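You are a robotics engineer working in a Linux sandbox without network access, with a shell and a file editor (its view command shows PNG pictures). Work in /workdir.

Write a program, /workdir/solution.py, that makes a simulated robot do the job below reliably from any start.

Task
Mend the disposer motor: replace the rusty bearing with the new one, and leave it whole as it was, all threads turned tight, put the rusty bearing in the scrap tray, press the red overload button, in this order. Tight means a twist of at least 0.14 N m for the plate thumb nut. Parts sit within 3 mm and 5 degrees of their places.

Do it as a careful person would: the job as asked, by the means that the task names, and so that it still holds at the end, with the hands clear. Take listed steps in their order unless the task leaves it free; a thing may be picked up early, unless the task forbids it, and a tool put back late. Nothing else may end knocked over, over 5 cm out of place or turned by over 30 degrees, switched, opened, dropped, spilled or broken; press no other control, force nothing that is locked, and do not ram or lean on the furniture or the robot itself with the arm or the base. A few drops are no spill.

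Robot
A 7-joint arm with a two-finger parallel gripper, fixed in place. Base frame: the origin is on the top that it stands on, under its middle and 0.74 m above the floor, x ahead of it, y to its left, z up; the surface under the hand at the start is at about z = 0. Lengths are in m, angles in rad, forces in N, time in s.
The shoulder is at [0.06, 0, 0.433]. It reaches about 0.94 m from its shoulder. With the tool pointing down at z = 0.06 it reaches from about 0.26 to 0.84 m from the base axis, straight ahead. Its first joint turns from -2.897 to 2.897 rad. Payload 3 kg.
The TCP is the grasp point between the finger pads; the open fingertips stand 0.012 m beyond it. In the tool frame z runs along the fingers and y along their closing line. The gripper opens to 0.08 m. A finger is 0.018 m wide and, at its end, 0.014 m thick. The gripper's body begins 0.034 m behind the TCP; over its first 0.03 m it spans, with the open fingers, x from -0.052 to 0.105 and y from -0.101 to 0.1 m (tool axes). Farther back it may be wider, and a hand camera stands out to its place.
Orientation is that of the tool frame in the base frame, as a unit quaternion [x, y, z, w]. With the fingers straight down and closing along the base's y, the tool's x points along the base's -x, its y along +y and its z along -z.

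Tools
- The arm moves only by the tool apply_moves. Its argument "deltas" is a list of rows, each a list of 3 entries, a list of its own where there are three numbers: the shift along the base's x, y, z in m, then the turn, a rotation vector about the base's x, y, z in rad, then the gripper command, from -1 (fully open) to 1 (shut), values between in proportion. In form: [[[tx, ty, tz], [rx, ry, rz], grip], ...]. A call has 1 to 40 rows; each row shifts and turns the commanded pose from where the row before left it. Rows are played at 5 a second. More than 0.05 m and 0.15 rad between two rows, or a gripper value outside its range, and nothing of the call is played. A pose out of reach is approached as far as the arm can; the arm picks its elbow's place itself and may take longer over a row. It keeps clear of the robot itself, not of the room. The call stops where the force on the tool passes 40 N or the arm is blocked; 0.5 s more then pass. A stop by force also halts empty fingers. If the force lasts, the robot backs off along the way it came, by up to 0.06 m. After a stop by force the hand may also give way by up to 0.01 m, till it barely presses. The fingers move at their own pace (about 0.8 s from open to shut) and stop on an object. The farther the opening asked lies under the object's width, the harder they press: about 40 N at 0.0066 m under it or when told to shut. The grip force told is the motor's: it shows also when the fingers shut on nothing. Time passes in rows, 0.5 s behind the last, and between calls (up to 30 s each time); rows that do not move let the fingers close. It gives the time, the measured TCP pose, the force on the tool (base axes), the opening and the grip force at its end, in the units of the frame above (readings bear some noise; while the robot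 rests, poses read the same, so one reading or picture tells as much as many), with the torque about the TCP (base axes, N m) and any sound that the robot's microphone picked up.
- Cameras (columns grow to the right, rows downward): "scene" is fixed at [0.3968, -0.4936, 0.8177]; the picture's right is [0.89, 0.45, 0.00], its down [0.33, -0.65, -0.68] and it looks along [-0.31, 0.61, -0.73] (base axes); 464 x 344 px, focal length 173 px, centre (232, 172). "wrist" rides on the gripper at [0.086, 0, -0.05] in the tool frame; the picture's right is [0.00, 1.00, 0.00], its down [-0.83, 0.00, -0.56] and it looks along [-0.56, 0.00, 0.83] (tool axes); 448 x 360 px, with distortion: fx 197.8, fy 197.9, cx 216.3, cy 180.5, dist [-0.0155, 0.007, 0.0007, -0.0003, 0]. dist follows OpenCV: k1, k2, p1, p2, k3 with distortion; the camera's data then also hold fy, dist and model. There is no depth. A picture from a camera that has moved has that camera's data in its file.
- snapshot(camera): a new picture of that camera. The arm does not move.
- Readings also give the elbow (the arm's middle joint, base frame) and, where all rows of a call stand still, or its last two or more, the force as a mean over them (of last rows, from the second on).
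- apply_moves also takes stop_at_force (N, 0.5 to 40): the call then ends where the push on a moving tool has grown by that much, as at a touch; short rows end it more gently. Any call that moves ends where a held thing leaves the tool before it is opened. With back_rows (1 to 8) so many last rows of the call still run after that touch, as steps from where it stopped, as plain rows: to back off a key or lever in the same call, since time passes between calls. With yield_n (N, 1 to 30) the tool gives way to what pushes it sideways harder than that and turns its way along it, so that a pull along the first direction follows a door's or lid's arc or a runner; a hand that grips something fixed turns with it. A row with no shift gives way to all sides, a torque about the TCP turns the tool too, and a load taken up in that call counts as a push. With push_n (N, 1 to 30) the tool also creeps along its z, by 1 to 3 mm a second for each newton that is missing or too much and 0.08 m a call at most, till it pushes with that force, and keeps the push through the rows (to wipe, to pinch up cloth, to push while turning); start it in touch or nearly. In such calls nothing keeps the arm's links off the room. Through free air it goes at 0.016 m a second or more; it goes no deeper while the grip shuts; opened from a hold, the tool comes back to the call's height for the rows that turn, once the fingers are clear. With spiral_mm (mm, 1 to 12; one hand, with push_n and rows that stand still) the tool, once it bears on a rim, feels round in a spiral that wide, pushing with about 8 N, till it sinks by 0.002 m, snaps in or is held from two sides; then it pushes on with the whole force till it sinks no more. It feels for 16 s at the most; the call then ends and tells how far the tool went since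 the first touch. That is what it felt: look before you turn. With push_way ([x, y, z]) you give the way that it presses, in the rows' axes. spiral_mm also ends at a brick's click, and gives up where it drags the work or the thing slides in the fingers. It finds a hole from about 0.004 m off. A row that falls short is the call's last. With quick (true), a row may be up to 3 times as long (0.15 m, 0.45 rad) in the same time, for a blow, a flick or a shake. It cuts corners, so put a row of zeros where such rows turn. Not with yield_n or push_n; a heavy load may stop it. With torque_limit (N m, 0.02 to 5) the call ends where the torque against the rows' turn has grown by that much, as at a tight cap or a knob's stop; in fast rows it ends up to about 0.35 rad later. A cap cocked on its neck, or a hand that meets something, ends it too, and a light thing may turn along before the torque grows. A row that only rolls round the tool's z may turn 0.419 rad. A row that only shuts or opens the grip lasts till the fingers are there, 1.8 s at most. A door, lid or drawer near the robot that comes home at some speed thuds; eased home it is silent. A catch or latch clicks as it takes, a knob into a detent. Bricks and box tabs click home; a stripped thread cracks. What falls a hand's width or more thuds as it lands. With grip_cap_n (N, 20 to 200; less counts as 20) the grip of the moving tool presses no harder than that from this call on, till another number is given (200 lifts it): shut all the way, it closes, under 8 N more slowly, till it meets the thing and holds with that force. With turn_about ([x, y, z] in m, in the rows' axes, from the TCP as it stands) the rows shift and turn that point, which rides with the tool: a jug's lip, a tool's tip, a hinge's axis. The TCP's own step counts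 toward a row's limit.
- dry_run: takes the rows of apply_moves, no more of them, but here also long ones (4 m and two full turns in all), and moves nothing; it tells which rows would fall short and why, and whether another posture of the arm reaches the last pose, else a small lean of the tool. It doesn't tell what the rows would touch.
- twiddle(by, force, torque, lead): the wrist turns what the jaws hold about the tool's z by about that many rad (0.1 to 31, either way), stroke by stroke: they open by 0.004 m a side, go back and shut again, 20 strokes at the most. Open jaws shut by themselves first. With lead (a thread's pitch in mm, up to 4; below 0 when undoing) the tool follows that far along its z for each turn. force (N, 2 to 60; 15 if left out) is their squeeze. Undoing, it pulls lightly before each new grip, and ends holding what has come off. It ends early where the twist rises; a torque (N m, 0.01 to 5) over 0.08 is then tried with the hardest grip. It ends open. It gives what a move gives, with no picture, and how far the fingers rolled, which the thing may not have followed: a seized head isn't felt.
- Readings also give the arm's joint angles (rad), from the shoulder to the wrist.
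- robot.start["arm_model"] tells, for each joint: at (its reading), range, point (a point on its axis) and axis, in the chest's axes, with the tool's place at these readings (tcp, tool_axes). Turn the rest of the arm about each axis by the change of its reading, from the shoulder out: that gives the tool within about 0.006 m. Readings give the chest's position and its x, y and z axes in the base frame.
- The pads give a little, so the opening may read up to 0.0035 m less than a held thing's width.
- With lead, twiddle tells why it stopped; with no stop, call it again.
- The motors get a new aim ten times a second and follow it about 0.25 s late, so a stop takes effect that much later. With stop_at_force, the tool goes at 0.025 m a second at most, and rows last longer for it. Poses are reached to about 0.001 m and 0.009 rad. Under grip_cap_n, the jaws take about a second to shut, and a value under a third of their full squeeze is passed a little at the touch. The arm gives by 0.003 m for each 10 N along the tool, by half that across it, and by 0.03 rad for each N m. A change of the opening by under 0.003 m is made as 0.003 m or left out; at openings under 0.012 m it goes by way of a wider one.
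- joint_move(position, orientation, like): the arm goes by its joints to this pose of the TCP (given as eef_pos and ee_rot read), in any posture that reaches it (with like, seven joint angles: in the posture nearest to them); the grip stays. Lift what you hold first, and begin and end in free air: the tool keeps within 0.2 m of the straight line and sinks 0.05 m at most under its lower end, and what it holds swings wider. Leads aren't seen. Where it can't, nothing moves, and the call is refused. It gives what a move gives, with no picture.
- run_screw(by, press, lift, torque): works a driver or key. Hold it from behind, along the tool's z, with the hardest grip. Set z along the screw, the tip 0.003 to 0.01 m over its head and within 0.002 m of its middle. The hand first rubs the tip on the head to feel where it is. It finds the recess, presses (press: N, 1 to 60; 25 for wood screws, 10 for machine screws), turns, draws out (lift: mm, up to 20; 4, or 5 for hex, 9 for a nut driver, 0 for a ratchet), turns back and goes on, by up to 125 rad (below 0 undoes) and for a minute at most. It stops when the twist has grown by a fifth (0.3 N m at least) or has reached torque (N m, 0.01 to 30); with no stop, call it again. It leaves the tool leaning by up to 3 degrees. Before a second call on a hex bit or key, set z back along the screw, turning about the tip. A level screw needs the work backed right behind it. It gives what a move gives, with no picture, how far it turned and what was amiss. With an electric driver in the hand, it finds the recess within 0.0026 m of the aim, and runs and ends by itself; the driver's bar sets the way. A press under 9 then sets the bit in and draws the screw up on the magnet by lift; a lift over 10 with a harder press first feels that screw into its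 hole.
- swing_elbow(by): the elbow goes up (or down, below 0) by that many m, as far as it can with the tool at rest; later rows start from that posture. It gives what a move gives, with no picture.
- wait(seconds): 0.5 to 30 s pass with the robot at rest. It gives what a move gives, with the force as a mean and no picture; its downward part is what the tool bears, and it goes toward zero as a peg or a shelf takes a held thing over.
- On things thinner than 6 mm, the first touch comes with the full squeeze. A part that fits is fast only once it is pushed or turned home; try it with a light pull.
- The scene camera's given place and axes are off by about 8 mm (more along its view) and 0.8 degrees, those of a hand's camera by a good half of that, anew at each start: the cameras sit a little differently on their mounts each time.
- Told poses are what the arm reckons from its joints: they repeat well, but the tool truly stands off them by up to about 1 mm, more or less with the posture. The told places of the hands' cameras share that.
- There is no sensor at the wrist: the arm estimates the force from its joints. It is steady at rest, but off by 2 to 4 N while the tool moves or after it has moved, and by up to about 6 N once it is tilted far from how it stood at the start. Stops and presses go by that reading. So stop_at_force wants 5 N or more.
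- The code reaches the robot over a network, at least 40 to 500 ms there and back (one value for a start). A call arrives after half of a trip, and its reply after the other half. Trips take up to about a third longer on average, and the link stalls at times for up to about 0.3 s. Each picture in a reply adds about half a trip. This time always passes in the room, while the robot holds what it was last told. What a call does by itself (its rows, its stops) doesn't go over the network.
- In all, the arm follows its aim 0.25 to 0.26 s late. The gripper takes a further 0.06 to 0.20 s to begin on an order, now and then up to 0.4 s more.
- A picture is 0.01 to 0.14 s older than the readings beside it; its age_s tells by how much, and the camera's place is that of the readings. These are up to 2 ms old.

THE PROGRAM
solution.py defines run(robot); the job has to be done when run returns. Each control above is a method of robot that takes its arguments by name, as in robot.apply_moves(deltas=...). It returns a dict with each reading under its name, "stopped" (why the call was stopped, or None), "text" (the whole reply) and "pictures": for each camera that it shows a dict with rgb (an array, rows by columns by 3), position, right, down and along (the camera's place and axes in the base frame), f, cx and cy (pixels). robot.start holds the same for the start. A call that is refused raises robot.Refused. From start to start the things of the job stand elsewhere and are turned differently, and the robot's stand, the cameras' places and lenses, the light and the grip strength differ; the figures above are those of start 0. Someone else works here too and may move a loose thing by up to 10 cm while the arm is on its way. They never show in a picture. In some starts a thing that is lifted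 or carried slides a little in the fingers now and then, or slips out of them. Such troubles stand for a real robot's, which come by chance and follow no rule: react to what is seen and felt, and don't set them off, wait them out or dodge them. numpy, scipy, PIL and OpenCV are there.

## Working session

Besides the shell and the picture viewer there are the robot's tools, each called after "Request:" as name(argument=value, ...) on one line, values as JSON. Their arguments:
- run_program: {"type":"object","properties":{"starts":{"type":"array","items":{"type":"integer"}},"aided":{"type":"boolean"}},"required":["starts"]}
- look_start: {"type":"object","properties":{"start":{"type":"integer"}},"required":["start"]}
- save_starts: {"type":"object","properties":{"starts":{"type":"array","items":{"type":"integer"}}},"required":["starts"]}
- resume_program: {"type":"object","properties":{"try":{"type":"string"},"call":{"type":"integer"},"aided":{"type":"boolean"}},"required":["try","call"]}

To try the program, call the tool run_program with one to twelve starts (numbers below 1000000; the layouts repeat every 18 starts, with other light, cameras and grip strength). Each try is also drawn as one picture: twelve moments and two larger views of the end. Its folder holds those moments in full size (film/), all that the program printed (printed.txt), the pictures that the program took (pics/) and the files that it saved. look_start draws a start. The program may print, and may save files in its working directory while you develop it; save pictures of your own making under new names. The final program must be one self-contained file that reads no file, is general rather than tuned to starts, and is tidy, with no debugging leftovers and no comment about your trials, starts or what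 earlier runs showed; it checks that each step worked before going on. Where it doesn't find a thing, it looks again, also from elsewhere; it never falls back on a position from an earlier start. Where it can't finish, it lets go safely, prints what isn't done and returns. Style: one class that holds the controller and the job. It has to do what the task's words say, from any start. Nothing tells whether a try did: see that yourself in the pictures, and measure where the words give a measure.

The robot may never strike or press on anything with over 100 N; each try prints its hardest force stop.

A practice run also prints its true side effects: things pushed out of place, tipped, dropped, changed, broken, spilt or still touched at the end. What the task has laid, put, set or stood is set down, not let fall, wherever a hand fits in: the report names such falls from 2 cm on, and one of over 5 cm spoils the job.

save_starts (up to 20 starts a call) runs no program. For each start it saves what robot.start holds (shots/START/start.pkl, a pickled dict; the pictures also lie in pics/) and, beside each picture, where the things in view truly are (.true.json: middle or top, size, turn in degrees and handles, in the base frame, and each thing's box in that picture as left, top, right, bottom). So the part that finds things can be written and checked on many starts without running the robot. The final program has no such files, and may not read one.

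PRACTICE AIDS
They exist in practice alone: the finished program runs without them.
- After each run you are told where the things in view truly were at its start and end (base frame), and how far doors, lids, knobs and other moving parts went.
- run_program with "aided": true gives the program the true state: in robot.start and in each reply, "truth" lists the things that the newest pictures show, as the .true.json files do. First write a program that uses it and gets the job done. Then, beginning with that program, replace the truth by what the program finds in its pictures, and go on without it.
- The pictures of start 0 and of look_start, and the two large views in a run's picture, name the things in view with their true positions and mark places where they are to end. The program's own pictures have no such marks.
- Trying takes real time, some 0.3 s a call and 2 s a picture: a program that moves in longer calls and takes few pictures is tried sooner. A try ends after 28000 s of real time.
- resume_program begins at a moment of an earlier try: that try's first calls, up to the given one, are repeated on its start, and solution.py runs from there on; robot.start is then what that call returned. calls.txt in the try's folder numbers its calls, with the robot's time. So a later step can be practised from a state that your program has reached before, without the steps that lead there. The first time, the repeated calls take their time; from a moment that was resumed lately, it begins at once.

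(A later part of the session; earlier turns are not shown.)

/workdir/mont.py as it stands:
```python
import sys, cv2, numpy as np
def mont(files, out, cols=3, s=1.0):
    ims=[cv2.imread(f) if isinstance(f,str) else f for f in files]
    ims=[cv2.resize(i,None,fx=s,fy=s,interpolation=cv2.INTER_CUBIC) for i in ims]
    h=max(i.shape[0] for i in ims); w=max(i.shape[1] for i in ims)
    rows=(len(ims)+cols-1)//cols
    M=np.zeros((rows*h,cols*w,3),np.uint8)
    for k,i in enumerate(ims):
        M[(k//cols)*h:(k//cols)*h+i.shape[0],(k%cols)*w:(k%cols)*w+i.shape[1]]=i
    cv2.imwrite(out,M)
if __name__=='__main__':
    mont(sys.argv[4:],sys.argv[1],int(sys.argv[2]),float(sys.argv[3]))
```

Request:
run_program(starts=[3], aided=true)

```text
start 3: the program ran to its end; ended at 16 s after 14 calls; force stops 0; side effects: none; picture: runs/003_start3/film.png
truly, at the start (base frame, m): jammed disposer motor middle [0.48, 0.222, 0.083], turned -4.0 degrees; new bearing middle [0.219, 0.144, 0.01], turned 2.0 degrees; motor end plate middle [0.48, 0.222, 0.16], turned -4.0 degrees; plate thumb nut middle [0.411, 0.226, 0.16], turned -4.0 degrees; plate thumb nut middle [0.549, 0.217, 0.16], turned -4.0 degrees; jam scrap top [0.713, 0.228, 0.004], turned -20.0 degrees; red overload button middle [0.507, 0.168, 0.153], slid to -0.0 (shut 0.0, open 0.004)
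truly, at the end (base frame, m): jammed disposer motor middle [0.48, 0.222, 0.083], turned -4.0 degrees; new bearing middle [0.219, 0.144, 0.01], turned 2.0 degrees; motor end plate middle [0.48, 0.222, 0.16], turned -4.0 degrees; jam scrap top [0.713, 0.228, 0.004], turned -20.0 degrees; disposer motor leaflet middle [0.735, 0.458, 0.133], turned -6.0 degrees; scrap tray middle [0.713, 0.228, 0.011], turned -20.0 degrees; blue work t-shirt middle [0.352, 0.477, 0.04], its own corners (two of the hem, then the upper outer ends) [[0.342, 0.36, 0.002], [0.333, 0.488, 0.002], [0.456, 0.376, 0.002], [0.281, 0.404, 0.001]], the middle of its top edge [0.376, 0.611, 0.005], 13% lying open
truly, parts that move: red overload button slides from 0 (shut) to 4 (open) mm: -0 at the start, -0 to -0 on the way, -0 at the end
 -0.178, 0.649, -0.607]
elbow: [0.26, 0.085, 0.677]
joints allow a turn about the tool's z of: [2.967, -3.491]
chest position: [-0.0, 0.0, 0.4331]
chest axes: [[1.0, 0.0001, 0.0], [-0.0001, 1.0, 0.0], [0.0, 0.0, 1.0]]
dict_keys(['stopped', 'text', 'clock', 'eef_pos', 'ee_rot', 'force', 'torque', 'finger_gap', 'gripper_force', 'joint angles', 'elbow', "joints allow a turn about the tool's z of", 'chest position', 'chest axes', 'truth', 'pictures']) dict_keys([])
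clock: 11.8
eef_pos: [0.6902, 0.4368, 0.2843]
ee_rot: [-0.585, 0.805, 0.06, 0.081]
force: [0.6, -1.8, -2.2]
torque: [0.03, 0.08, 0.03]
finger_gap: 0.08
gripper_force: 0.0
joint angles: [0.283, 0.805, 0.412, 1.361, -0.213, 0.873, -0.579]
elbow: [0.32, 0.1103, 0.5982]
joints allow a turn about the tool's z of: [2.967, -3.316]
chest position: [-0.0, 0.0, 0.4331]
chest axes: [[1.0, 0.0, 0.0], [0.0, 1.0, 0.0], [0.0, 0.0, 1.0]]
dict_keys(['stopped', 'text', 'clock', 'eef_pos', 'ee_rot', 'force', 'torque', 'finger_gap', 'gripper_force', 'joint angles', 'elbow', "joints allow a turn about the tool's z of", 'chest position', 'chest axes', 'truth', 'pictures']) dict_keys([])
clock: 13.8
eef_pos: [0.556, 0.3949, 0.2156]
ee_rot: [-0.651, 0.759, -0.001, 0.001]
force: [1.2, -1.1, -0.4]
torque: [-0.06, 0.15, 0.07]
finger_gap: 0.08
gripper_force: 0.2
joint angles: [0.304, 0.583, 0.393, 1.883, -0.321, 0.735, -0.539]
elbow: [0.2771, 0.101, 0.6552]
joints allow a turn about the tool's z of: [3.316, -3.491]
chest position: [-0.0, 0.0, 0.4331]
chest axes: [[1.0, 0.0, 0.0], [0.0, 1.0, 0.0], [0.0, 0.0, 1.0]]
dict_keys(['stopped', 'text', 'clock', 'eef_pos', 'ee_rot', 'force', 'torque', 'finger_gap', 'gripper_force', 'joint angles', 'elbow', "joints allow a turn about the tool's z of", 'chest position', 'chest axes', 'truth', 'pictures']) dict_keys([])
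clock: 15.8
eef_pos: [0.6919, 0.3948, 0.2167]
ee_rot: [-0.588, 0.809, -0.001, -0.001]
force: [0.3, -0.8, -2.8]
torque: [-0.05, 0.06, 0.06]
finger_gap: 0.08
gripper_force: 0.0
joint angles: [0.337, 0.897, 0.314, 1.3, -0.293, 0.991, -0.555]
elbow: [0.331, 0.1222, 0.569]
joints allow a turn about the tool's z of: [2.967, -3.316]
chest position: [-0.0, 0.0, 0.4331]
chest axes: [[1.0, -0.0001, 0.0], [0.0001, 1.0, 0.0], [0.0, 0.0, 1.0]]
dict_keys(['stopped', 'text', 'clock', 'eef_pos', 'ee_rot', 'force', 'torque', 'finger_gap', 'gripper_force', 'joint angles', 'elbow', "joints allow a turn about the tool's z of", 'chest position', 'chest axes', 'truth', 'pictures']) dict_keys([])
```

```bash
cd /workdir; ls runs/003_start3 runs/003_start3/pics; head -c 3000 runs/003_start3/printed.txt; cat runs/003_start3/calls.txt; python3 mont.py v/a.png 2 1.8 runs/003_start3/pics/00[1-4]_wrist.png;  python3 mont.py v/b.png 2 1.8 runs/003_start3/pics/00[5-9]_wrist.png
```

```text
runs/003_start3:
calls.txt
film
film.png
pics
printed.txt
solution.py

runs/003_start3/pics:
000_scene.json
000_scene.png
000_wrist.json
000_wrist.png
002_wrist.json
002_wrist.png
004_wrist.json
004_wrist.png
007_wrist.json
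007_wrist.png
009_wrist.json
009_wrist.png
011_wrist.json
011_wrist.png
014_wrist.json
014_wrist.png
016_wrist.json
016_wrist.png
['Refused', 'start']
[{'name': 'jammed disposer motor', 'centre': [0.48, 0.222, 0.083], 'size': [0.19, 0.18, 0.166], 'yaw': -4.0, 'tilt': 0, 'foot_top_z': [0.0, 0.166]}, {'name': 'new bearing', 'centre': [0.219, 0.144, 0.01], 'size': [0.035, 0.035, 0.011], 'yaw': 2.0, 'tilt': 0, 'foot_top_z': [0.004, 0.015]}, {'name': 'motor end plate', 'centre': [0.48, 0.222, 0.16], 'size': [0.162, 0.162, 0.019], 'yaw': -4.0, 'tilt': 0, 'foot_top_z': [0.15, 0.169]}, {'name': 'plate thumb nut', 'centre': [0.411, 0.226, 0.16], 'size': [0.022, 0.021, 0.012], 'yaw': -4.0, 'tilt': 0, 'foot_top_z': [0.154, 0.166]}, {'name': 'plate thumb nut', 'centre': [0.549, 0.217, 0.16], 'size': [0.022, 0.021, 0.012], 'yaw': -4.0, 'tilt': 0, 'foot_top_z': [0.154, 0.166]}, {'name': 'jam scrap', 'top': [0.713, 0.228, 0.004], 'size': [0.124, 0.104], 'yaw': -20.0}, {'name': 'red overload button', 'centre': [0.507, 0.168, 0.153], 'handles': [[0.507, 0.168, 0.159]], 'moves': 'slides', 'axis': [0.0, 0.0, -1.0], 'now': -0.0, 'shut_open': [0.0, 0.004]}]
clock: 2.6
eef_pos: [0.4256, 0.2226, 0.3171]
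ee_rot: [0.0, 1.0, 0.0, 0.0]
force: [0.7, 0.1, -0.9]
torque: [-0.24, 0.18, 0.03]
finger_gap: 0.08
gripper_force: 0.1
joint angles: [0.187, -0.19, 0.368, 2.599, 0.103, 0.724, 0.471]
elbow: [0.07, 0.032, 0.7581]
joints allow a turn about the tool's z of: [2.269, -4.189]
chest position: [-0.0, 0.0, 0.4331]
chest axes: [[1.0, 0.0001, 0.0], [-0.0001, 1.0, 0.0], [0.0, 0.0, 1.0]]
dict_keys(['stopped', 'text', 'clock', 'eef_pos', 'ee_rot', 'force', 'torque', 'finger_gap', 'gripper_force', 'joint angles', 'elbow', "joints allow a turn about the tool's z of", 'chest position', 'chest axes', 'truth', 'pictures']) dict_keys([])
clock: 4.6
eef_pos: [0.52, 0.2219, 0.2521]
ee_rot: [-0.001, 0.962, 0.0, -0.272]
force: [0.6, -2.5, -0.4]
torque: [-0.08, 0.07, 0.12]
finger_gap: 0.08
gripper_force: 0.2
joint angles: [0.119, 0.438, 0.281, 1.941, 0.094, 1.292, 0.356]
elbow: [0.2621, 0.0471, 0.6861]
joints allow a turn about the tool's z of: [1.745, -4.712]
chest position: [0.0001, 0.0, 0.4331]
chest axes: [[1.0, -0.0001, 0.0], [0.0001, 1.0, 0.0], [0.0, 0.0, 1.0]]
dict_keys(['stopped', 'text', 'clock', 'eef_pos', 'ee_rot', 'force', 'torque', 'finger_gap', 'gripper_force', 'joint angles', 'elbow', "joints allow a turn about the tool's z of", 'chest position', 'chest axes', 'truth', 'pictures']) dict_keys([])
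clock: 7.9
eef_pos: [0.6237, 0.3561, 0.3203]
ee_rot: [-0.586, 0.805, 0.057, 0.079]
force: [-0.1, -1.6, -0.6]
torque: [-0.09, 0.04, 0.08]
finger_gap: 0.08
gripper_force: 0.1
joint angles: [0.091, 0.452, 0.494, 1.854, -0.119, 0.738, -0.649]
elbow: [0.259, 0.0571, 0.686]
joints allow a turn about the tool's z of: [2.967, -3.491]
chest position: [-0.0, 0.0, 0.4331]
chest axes: [[1.0, 0.0, 0.0], [0.0, 1.0, 0.0], [0.0, 0.0, 1.0]]
dict_keys(['stopped', 'text', 'clock', 'eef_pos', 'ee_rot', 'force', 'torque', 'finger_gap', 'gripper_force', 'joint angles', 'elbow', "joints allow a turn about the tool's z of", 'chest position',1 2.6 s apply_moves
2 2.8 s snapshot
3 4.6 s apply_moves
4 4.8 s snapshot
5 7.9 s apply_moves
6 8.2 s snapshot
7 9.8 s apply_moves
8 10.0 s snapshot
9 11.8 s apply_moves
10 12.0 s snapshot
11 13.8 s apply_moves
12 13.9 s snapshot
13 15.8 s apply_moves
14 15.9 s snapshot
```

```bash
cd /workdir; python3 mont.py v/a.png 2 1.8 runs/003_start3/pics/00[2479]_wrist.png;  python3 mont.py v/b.png 2 1.8 runs/003_start3/pics/01*_wrist.png
```

```text
(no output)
```

View /workdir/v/a.png

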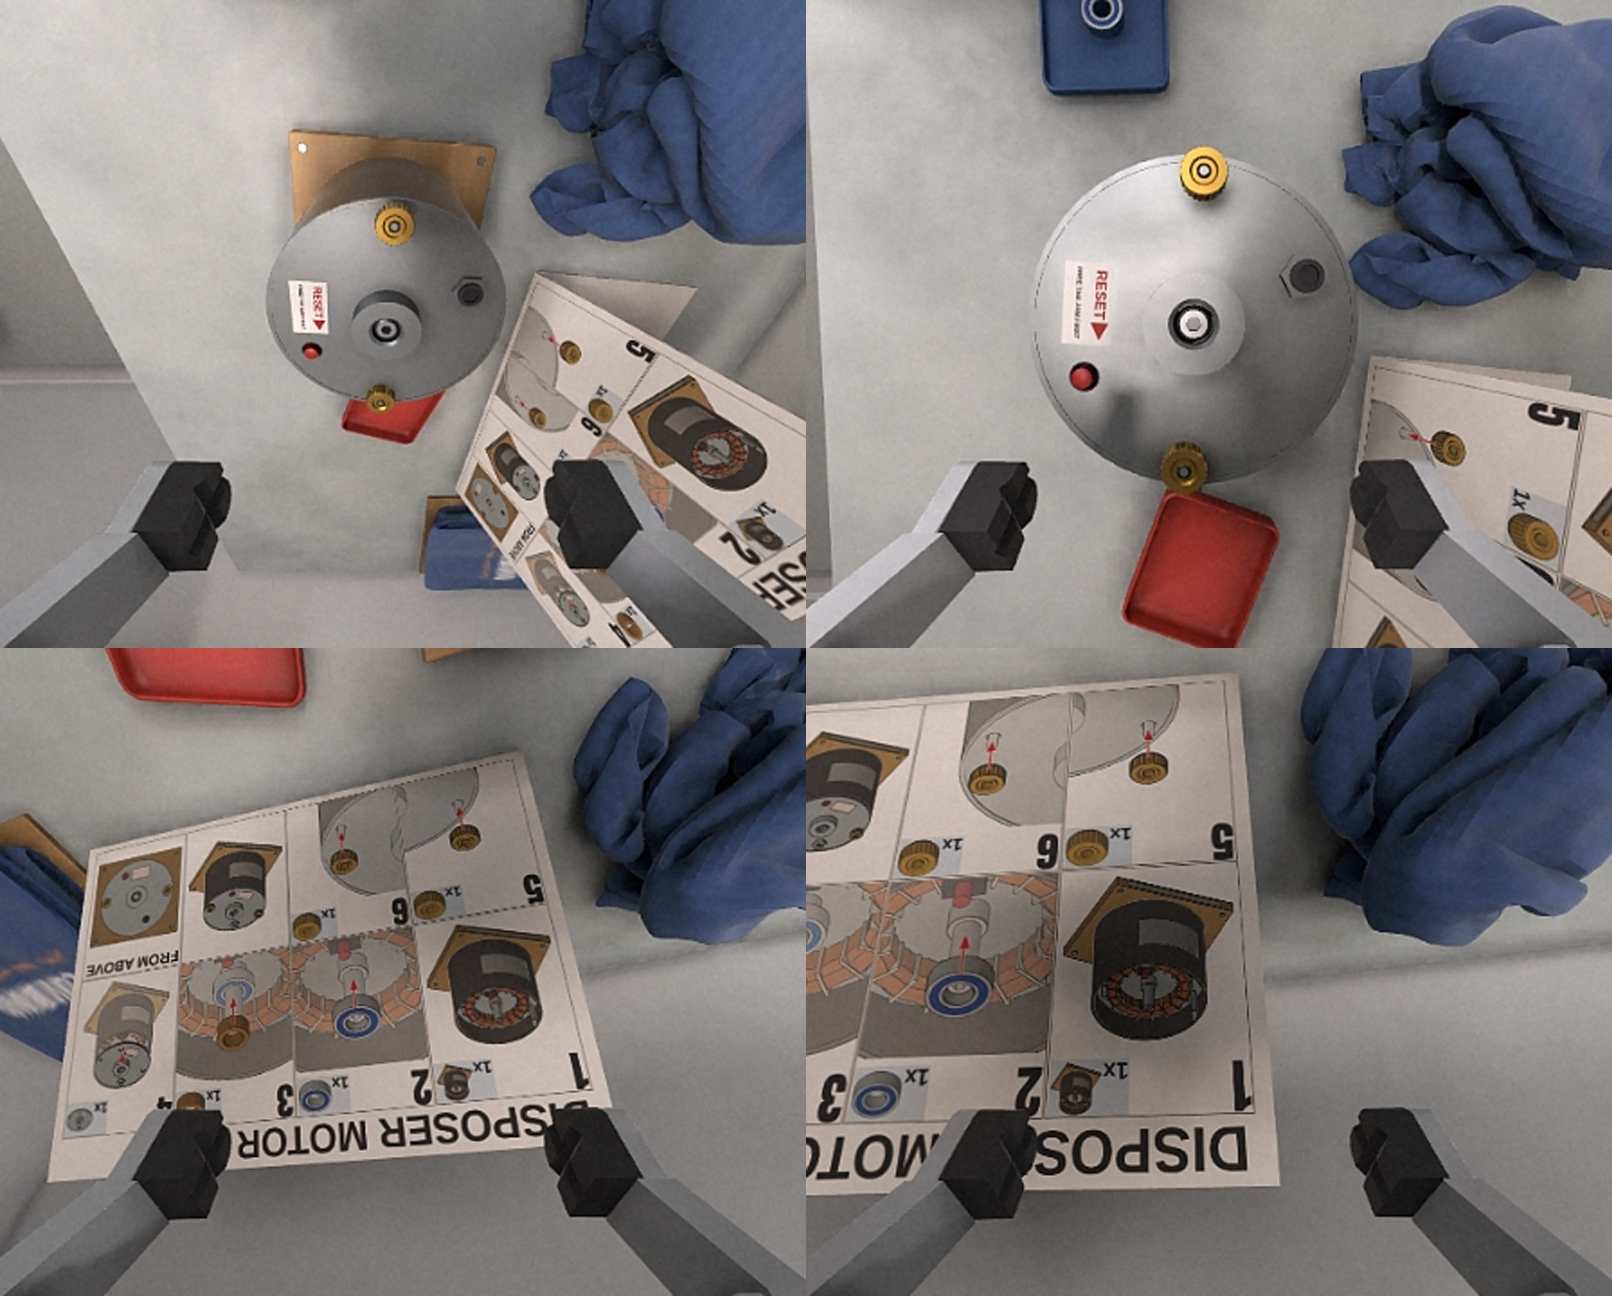

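View /workdir/v/b.png

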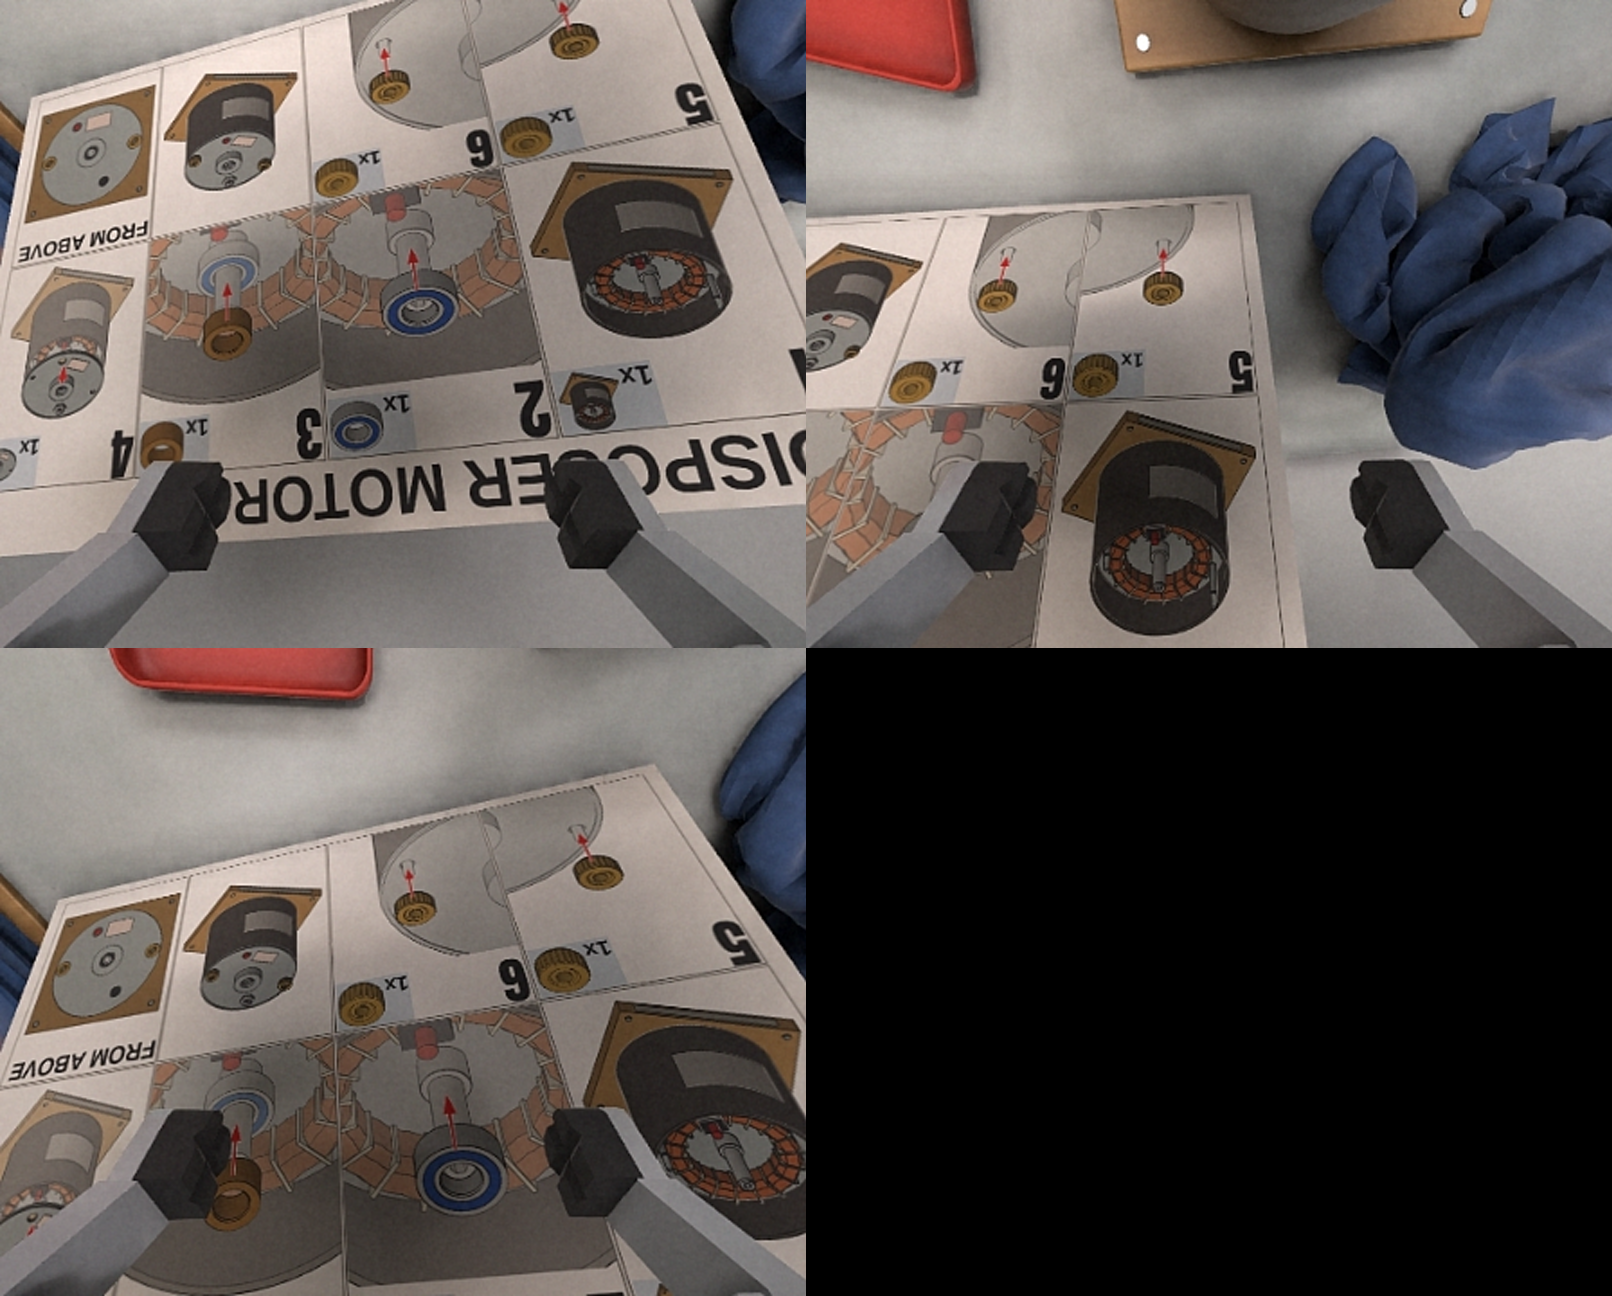

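```bash
cd /workdir; cat > lib_x.py <<'E'
import numpy as np, pickle
from scipy.spatial.transform import Rotation as R
D=np.diag([-1.,1,-1])
def ori(yaw,pitch=0): return (R.from_euler('z',yaw)*R.from_euler('y',pitch)).as_matrix()@D
class X:
    def __init__(s,robot):
        s.robot=robot; s.r=robot.start; s.g=-1; s.truth=s.r.get('truth'); s.log=open('log.txt','w')
    def take(s,r,tag=''):
        s.r=r
        if r.get('truth'): s.truth=r['truth']
        keep=[l for l in r['text'].split('\n') if not l.startswith(('chest','elbow','joint'))]
        print(tag,' | '.join(keep),file=s.log,flush=True)
        return r
    def p(s): return np.array(s.r['eef_pos'])
    def goto(s,p,Rm=None,g=None,step=0.04,**k):
        if g is not None: s.g=g
        p0=s.p();R0=R.from_quat(s.r['ee_rot'])
        rv=np.zeros(3) if Rm is None else (R.from_matrix(Rm)*R0.inv()).as_rotvec();d=np.array(p)-p0
        n=int(max(1,np.ceil(np.linalg.norm(d)/step),np.ceil(np.linalg.norm(rv)/0.14)))
        return s.take(s.robot.apply_moves(deltas=[[list(d/n),list(rv/n),s.g]]*n+[[[0,0,0],[0,0,0],s.g]],**k),'goto %s'%np.round(p,4))
    def grip(s,g,n=3,**k):
        s.g=g
        return s.take(s.robot.apply_moves(deltas=[[[0,0,0],[0,0,0],g]]*n,**k),'grip')
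    def snap(s,cam='wrist'):
        r=s.robot.snapshot(camera=cam)
        if r.get('truth'):
            s.truth=r['truth']
            for t in s.truth:
                if 'leaflet' not in t['name'] and 'shirt' not in t['name']: print('    T',{k:v for k,v in t.items() if k!='box'},file=s.log,flush=True)
        return r
    def look(s,target,yaw,pitch,dist):
        Rm=ori(yaw,pitch)
        al=Rm@np.array([-.56,0,.83]); c=np.array(target)-al*dist
        s.goto(c-Rm@np.array([.086,0,-.05]),Rm)
        return s.snap()
def G(gap): return 1-2*gap/0.08
E
cat > x1.py <<'E'
def run(robot):
    x=X(robot)
    m=np.array([0.48,0.222]); 
    for k,n in enumerate([np.array([0.411,0.2265]),np.array([0.549,0.217])]):
        x.goto([*n,0.21],ori(np.pi/2 if k==0 else np.pi/2),G(0.036)); x.snap()
        x.goto([*n,0.168],step=0.02,stop_at_force=10); x.snap()
        for i in range(4):
            r=x.take(robot.twiddle(by=-31,force=15,lead=-1.0),'twiddle')
            x.snap()
            if r['finger_gap']<0.024: break
        x.g=1
        x.goto(x.p()+[0,0,0.03],step=0.01); x.snap()
        park=np.array([0.36+0.06*k,0.05])
        x.goto([*park,0.21],ori(0))
        x.goto([*park,0.03])
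        x.goto([*park,0.005],step=0.005,stop_at_force=6); x.snap()
        x.grip(G(0.036)); x.goto([*park,0.05]); x.snap()
        x.goto([*park,0.22])
    x.look([*m,0.16],0,0,0.15)
    x.look([*m,0.16],0,-0.4,0.15)
E
cat lib_x.py x1.py > solution.py
```

```text
(no output)
```

Request:
run_program(starts=[3], aided=true)

```text
start 3: the program crashed; ended at 189 s after 15 calls; force stops 0; side effects: jam nut0 is still touched; picture: runs/004_start3/film.png
truly, at the start (base frame, m): jammed disposer motor middle [0.48, 0.222, 0.083], turned -4.0 degrees; new bearing middle [0.219, 0.144, 0.01], turned 2.0 degrees; motor end plate middle [0.48, 0.222, 0.16], turned -4.0 degrees; plate thumb nut middle [0.411, 0.226, 0.16], turned -4.0 degrees; plate thumb nut middle [0.549, 0.217, 0.16], turned -4.0 degrees; jam scrap top [0.713, 0.228, 0.004], turned -20.0 degrees; red overload button middle [0.507, 0.168, 0.153], slid to -0.0 (shut 0.0, open 0.004)
truly, at the end (base frame, m): jammed disposer motor middle [0.48, 0.222, 0.083], turned -4.0 degrees; new bearing middle [0.219, 0.144, 0.01], turned 2.0 degrees; motor end plate middle [0.48, 0.222, 0.16], turned -4.0 degrees; plate thumb nut middle [0.397, 0.176, 0.185], turned -179.0 degrees; jam scrap top [0.713, 0.228, 0.004], turned -20.0 degrees; red overload button middle [0.506, 0.168, 0.153], slid to -0.0 (shut 0.0, open 0.004); spare bearing tray middle [0.219, 0.144, 0.006], turned 2.0 degrees; scrap tray middle [0.713, 0.228, 0.011], turned -20.0 degrees; disposer motor leaflet middle [0.735, 0.458, 0.133], turned -6.0 degrees
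truly, parts that move: red overload button slides from 0 (shut) to 4 (open) mm: -0 at the start, -0 to -0 on the way, -0 at the end
Traceback (most recent call last):
  File "solution.py", line 52, in run
    x.goto([*park,0.005],step=0.005,stop_at_force=6); x.snap()
    ~~~~~~^^^^^^^^^^^^^^^^^^^^^^^^^^^^^^^^^^^^^^^^^^
  File "solution.py", line 20, in goto
    return s.take(s.robot.apply_moves(deltas=[[list(d/n),list(rv/n),s.g]]*n+[[[0,0,0],[0,0,0],s.g]],**k),'goto %s'%np.round(p,4))
                  ~~~~~~~~~~~~~~~~~~~^^^^^^^^^^^^^^^^^^^^^^^^^^^^^^^^^^^^^^^^^^^^^^^^^^^^^^^^^^^^^^^^^^^
Refused: the rows must be a list of 1 to 40 entries
```

```bash
cd /workdir; grep -v '    T' runs/004_start3/log.txt; grep nut runs/004_start3/log.txt | grep '    T'|cut -c1-200; ls runs/004_start3/pics; python3 mont.py v/a.png 3 1.2 $(ls runs/004_start3/pics/*_wrist.png | tail -n +2)
```

```text
goto [0.411  0.2265 0.21  ] clock: 3.2 | eef_pos: [0.4106, 0.2276, 0.2102] | ee_rot: [0.708, -0.707, 0.0, -0.001] | force: [0.1, -1.7, -0.5] | torque: [0.04, 0.0, 0.09] | finger_gap: 0.0357 | gripper_force: 0.1
goto [0.411  0.2265 0.168 ] clock: 6.1 | eef_pos: [0.4111, 0.2254, 0.1679] | ee_rot: [0.708, -0.707, 0.0, -0.001] | force: [0.0, -1.7, 1.2] | torque: [-0.03, 0.1, 0.21] | finger_gap: 0.0357 | gripper_force: 0.2
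twiddle clock: 69.8 | eef_pos: [0.411, 0.226, 0.1702] | ee_rot: [0.706, 0.708, -0.002, 0.002] | force: [1.3, -1.1, -1.0] | mean force: [1.42, -1.13, -0.96] | torque: [-0.02, 0.22, -0.02] | finger_gap: 0.0336 | gripper_force: 0.0 | fingers rolled: -15.708 | strokes: 6
twiddle clock: 141.3 | eef_pos: [0.4105, 0.2265, 0.1733] | ee_rot: [0.704, 0.71, 0.003, 0.006] | force: [0.6, -1.0, -2.3] | mean force: [0.6, -0.97, -2.31] | torque: [-0.02, 0.08, -0.13] | finger_gap: 0.0327 | gripper_force: 0.1 | fingers rolled: -15.708 | strokes: 6
twiddle clock: 184.7 | eef_pos: [0.4104, 0.2268, 0.1797] | ee_rot: [0.703, 0.711, 0.004, 0.005] | force: [0.3, 0.8, -1.3] | torque: [-0.2, 0.19, -0.01] | finger_gap: 0.0205 | gripper_force: 18.6 | fingers rolled: -9.425 | strokes: 4 | stopped: it has come off its thread and is still held
goto [0.4104 0.2268 0.2097] clock: 186.4 | eef_pos: [0.4105, 0.2266, 0.2101] | ee_rot: [0.703, 0.711, 0.003, 0.006] | force: [1.0, -1.9, 1.0] | torque: [0.21, 0.09, 0.02] | finger_gap: 0.0203 | gripper_force: 36.7
goto [0.36 0.05 0.21] clock: 188.3 | eef_pos: [0.3995, 0.1879, 0.2103] | ee_rot: [0.574, 0.819, 0.005, 0.005] | force: [0.8, -0.7, 1.4] | torque: [-0.22, 0.13, 0.14] | finger_gap: 0.0203 | gripper_force: 36.1 | out of reach, approached as far as the arm can: row 3 (row 3: joint 7 at its end (1 is at the shoulder); short by 0.006 m and 0.052 rad)
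goto [0.36 0.05 0.03] clock: 189.2 | eef_pos: [0.3966, 0.1755, 0.1941] | ee_rot: [0.576, 0.817, 0.004, 0.005] | force: [-0.8, 0.1, -1.1] | torque: [-0.18, 0.09, 0.06] | finger_gap: 0.0203 | gripper_force: 35.9 | out of reach, approached as far as the arm can: row 1 (row 1: joint 7 at its end (1 is at the shoulder); short by 0.019 m and 0.0 rad)
    T {'name': 'plate thumb nut', 'centre': [0.411, 0.226, 0.16], 'size': [0.022, 0.021, 0.012], 'yaw': -4.0, 'tilt': 0, 'foot_top_z': [0.154, 0.166]}
    T {'name': 'plate thumb nut', 'centre': [0.549, 0.217, 0.16], 'size': [0.022, 0.021, 0.012], 'yaw': -4.0, 'tilt': 0, 'foot_top_z': [0.154, 0.166]}
    T {'name': 'plate thumb nut', 'centre': [0.411, 0.226, 0.16], 'size': [0.022, 0.021, 0.012], 'yaw': -4.0, 'tilt': 0, 'foot_top_z': [0.154, 0.166]}
    T {'name': 'plate thumb nut', 'centre': [0.411, 0.226, 0.162], 'size': [0.022, 0.021, 0.012], 'yaw': 162.0, 'tilt': 0, 'foot_top_z': [0.156, 0.168]}
    T {'name': 'plate thumb nut', 'centre': [0.411, 0.226, 0.165], 'size': [0.022, 0.021, 0.012], 'yaw': -18.0, 'tilt': 0, 'foot_top_z': [0.159, 0.171]}
    T {'name': 'plate thumb nut', 'centre': [0.411, 0.227, 0.171], 'size': [0.022, 0.021, 0.012], 'yaw': 162.0, 'tilt': 2, 'foot_top_z': [0.165, 0.177]}
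    T {'name': 'plate thumb nut', 'centre': [0.411, 0.227, 0.201], 'size': [0.022, 0.021, 0.012], 'yaw': 162.0, 'tilt': 2, 'foot_top_z': [0.195, 0.208]}
    T {'name': 'plate thumb nut', 'centre': [0.549, 0.217, 0.16], 'size': [0.022, 0.021, 0.012], 'yaw': -4.0, 'tilt': 0, 'foot_top_z': [0.154, 0.166]}
000_scene.json
000_scene.png
000_wrist.json
000_wrist.png
002_wrist.json
002_wrist.png
005_wrist.json
005_wrist.png
008_wrist.json
008_wrist.png
011_wrist.json
011_wrist.png
014_wrist.json
014_wrist.png
016_wrist.json
016_wrist.png
```

View /workdir/v/a.png

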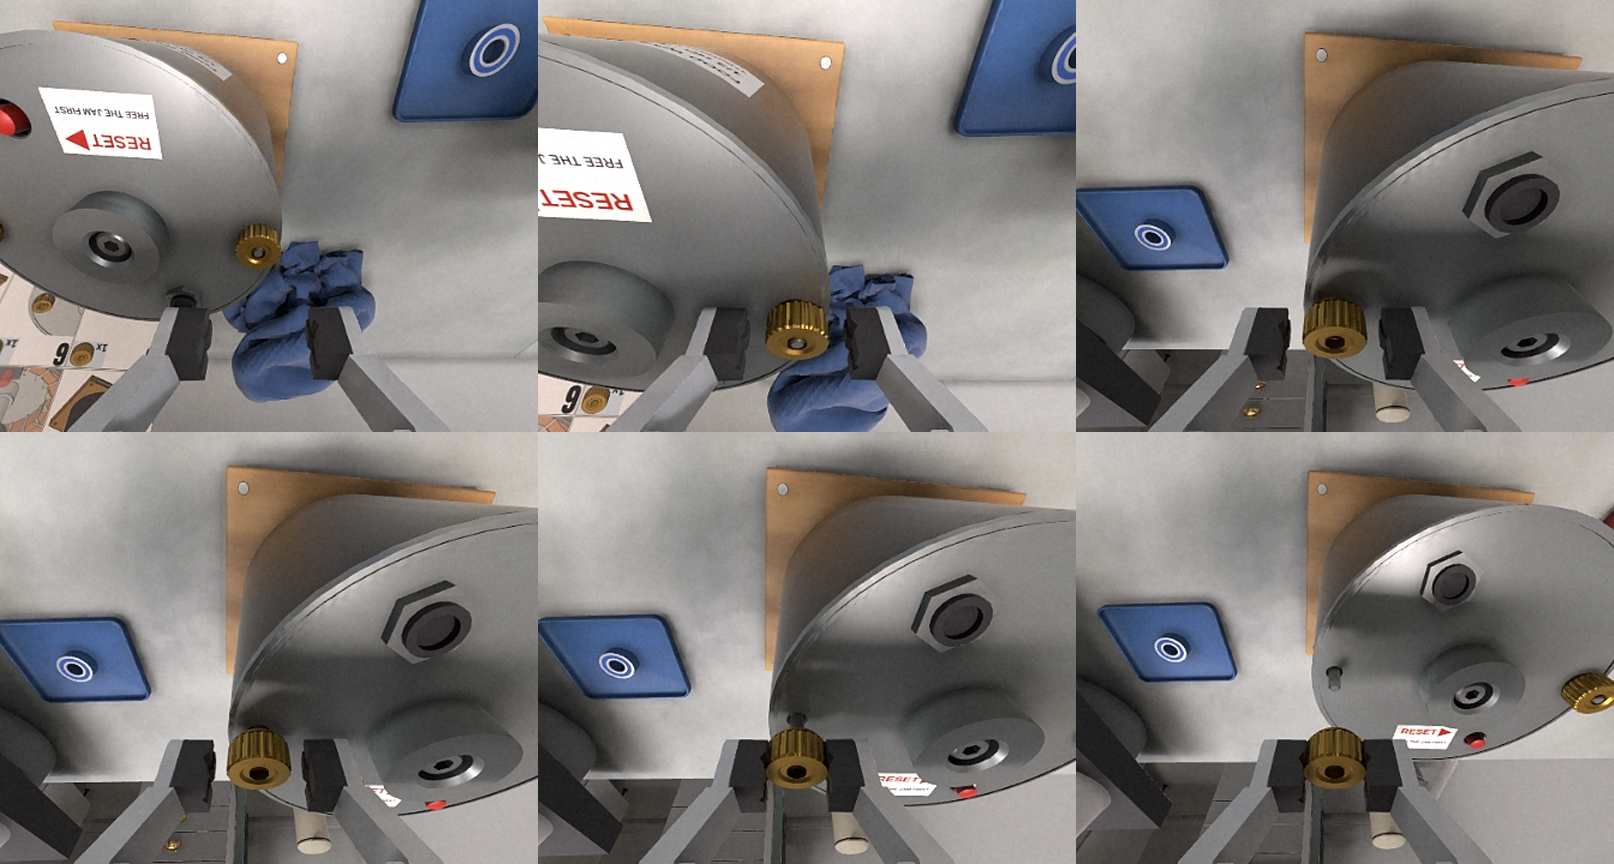

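```bash
cd /workdir; python3 - <<'E'
s=open('lib_x.py').read()
a=s.index('    def goto'); b=s.index('    def grip')
new='''    def yaw(s):
        Rm=R.from_quat(s.r['ee_rot']).as_matrix(); y=np.arctan2(-Rm[0,1],Rm[1,1])
        p=s.p(); est=np.arctan2(p[1],p[0]-.06)-s.r['joint angles'][6]
        return y+2*np.pi*np.round((est-y)/2/np.pi)
    def goto(s,p,yaw=None,g=None,step=0.04,pitch=0,**k):
        if g is not None: s.g=g
        p0=s.p();R0=R.from_quat(s.r['ee_rot']); y0=s.yaw()
        if yaw is None: yaw=y0
        d=np.array(p)-p0
        T0=R.from_euler('z',-y0)*R0; T1=R.from_matrix(ori(0,pitch)); tv=(T1*T0.inv()).as_rotvec()
        n=int(max(1,np.ceil(np.linalg.norm(d)/step),np.ceil(np.hypot(np.linalg.norm(tv),yaw-y0)/0.14)))
        Rs=[R.from_euler('z',y0+(yaw-y0)*i/n)*R.from_rotvec(tv*i/n)*T0 for i in range(n+1)]
        rows=[[list(d/n),list((Rs[i+1]*Rs[i].inv()).as_rotvec()),s.g] for i in range(n)]+[[[0,0,0],[0,0,0],s.g]]
        for i in range(0,len(rows),40):
            r=s.take(s.robot.apply_moves(deltas=rows[i:i+40],**k),'goto %s'%np.round(p,4))
        return r
    def rel(s,d,n=1,**k):
        return s.take(s.robot.apply_moves(deltas=[[list(np.array(d)/n),[0,0,0],s.g]]*n,**k),'rel %s'%np.round(d,4))
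'''
s=s[:a]+new+s[b:]
s=s.replace("s.goto(c-Rm@np.array([.086,0,-.05]),Rm)","s.goto(c-Rm@np.array([.086,0,-.05]),yaw,pitch=pitch)")
open('lib_x.py','w').write(s)
E
cat > x1.py <<'E'
def run(robot):
    x=X(robot)
    m=np.array([0.48,0.222]); 
    for k,n in enumerate([np.array([0.411,0.2265]),np.array([0.549,0.217])]):
        x.goto([*n,0.21],0.5,G(0.036))
        x.goto([*n,0.168],step=0.02,stop_at_force=10)
        for i in range(4):
            r=x.take(robot.twiddle(by=-31,force=15,lead=-1.0),'twiddle')
            if r['finger_gap']<0.024: break
        x.g=1
        x.goto(x.p()+[0,0,0.03],step=0.01)
        park=np.array([0.32+0.06*k,0.0])
        x.goto([*park,0.21],0)
        x.goto([*park,0.03])
        x.goto([*park,0.005],step=0.005,stop_at_force=6); x.snap()
        x.grip(G(0.036)); x.goto([*park,0.05]); x.snap()
        x.goto([*park,0.22])
    x.look([*m,0.16],0,0,0.17)
    x.goto([*m,0.22],0,-1)
    x.goto([*m,0.168],0,step=0.02,stop_at_force=10)
    x.grip(1,5); x.snap()
    x.rel([0,0,0.01],5); x.rel([0,0,0.03],5); x.snap()
    park=np.array([0.52,0.0])
    x.goto([*park,0.23],0)
    x.goto([*park,0.04],0)
    x.goto([*park,0.005],step=0.005,stop_at_force=8); x.snap()
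    x.grip(-1); x.goto([*park,0.06]); x.snap()
    x.goto([*park,0.25])
    x.look([*m,0.15],0,0.55,0.17)
    x.look([*m,0.15],0,0,0.15)
    x.look([*m,0.15],1.57,0,0.15)
    x.look([*m,0.15],1.57,-0.3,0.15)
E
cat lib_x.py x1.py > solution.py
```

```text
(no output)
```

Request:
run_program(starts=[3], aided=true)

```text
start 3: the program ran to its end; ended at 409 s after 54 calls; force stops 0; side effects: none; picture: runs/005_start3/film.png
truly, at the start (base frame, m): jammed disposer motor middle [0.48, 0.222, 0.083], turned -4.0 degrees; new bearing middle [0.219, 0.144, 0.01], turned 2.0 degrees; motor end plate middle [0.48, 0.222, 0.16], turned -4.0 degrees; plate thumb nut middle [0.411, 0.226, 0.16], turned -4.0 degrees; plate thumb nut middle [0.549, 0.217, 0.16], turned -4.0 degrees; jam scrap top [0.713, 0.228, 0.004], turned -20.0 degrees; red overload button middle [0.507, 0.168, 0.153], slid to -0.0 (shut 0.0, open 0.004)
truly, at the end (base frame, m): jammed disposer motor middle [0.48, 0.222, 0.083], turned -4.0 degrees; new bearing middle [0.219, 0.144, 0.01], turned 2.0 degrees; bronze collar middle [0.48, 0.222, 0.143], turned -4.0 degrees; motor end plate middle [0.52, 0.0, 0.01], turned 0.0 degrees; rusty bearing middle [0.48, 0.222, 0.132], turned -4.0 degrees; jam scrap top [0.713, 0.228, 0.004], turned -20.0 degrees; red overload button middle [0.506, 0.168, 0.153], slid to -0.0 (shut 0.0, open 0.004); scrap tray middle [0.713, 0.228, 0.011], turned -20.0 degrees; spare bearing tray middle [0.219, 0.144, 0.006], turned 2.0 degrees; blue work t-shirt middle [0.352, 0.477, 0.04], its own corners (two of the hem, then the upper outer ends) [[0.342, 0.36, 0.002], [0.333, 0.488, 0.002], [0.456, 0.376, 0.002], [0.281, 0.404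, 0.001]], the middle of its top edge [0.376, 0.611, 0.005], 13% lying open; disposer motor leaflet middle [0.735, 0.458, 0.133], turned -6.0 degrees
truly, parts that move: red overload button slides from 0 (shut) to 4 (open) mm: -0 at the start, -0 to -0 on the way, -0 at the end
```

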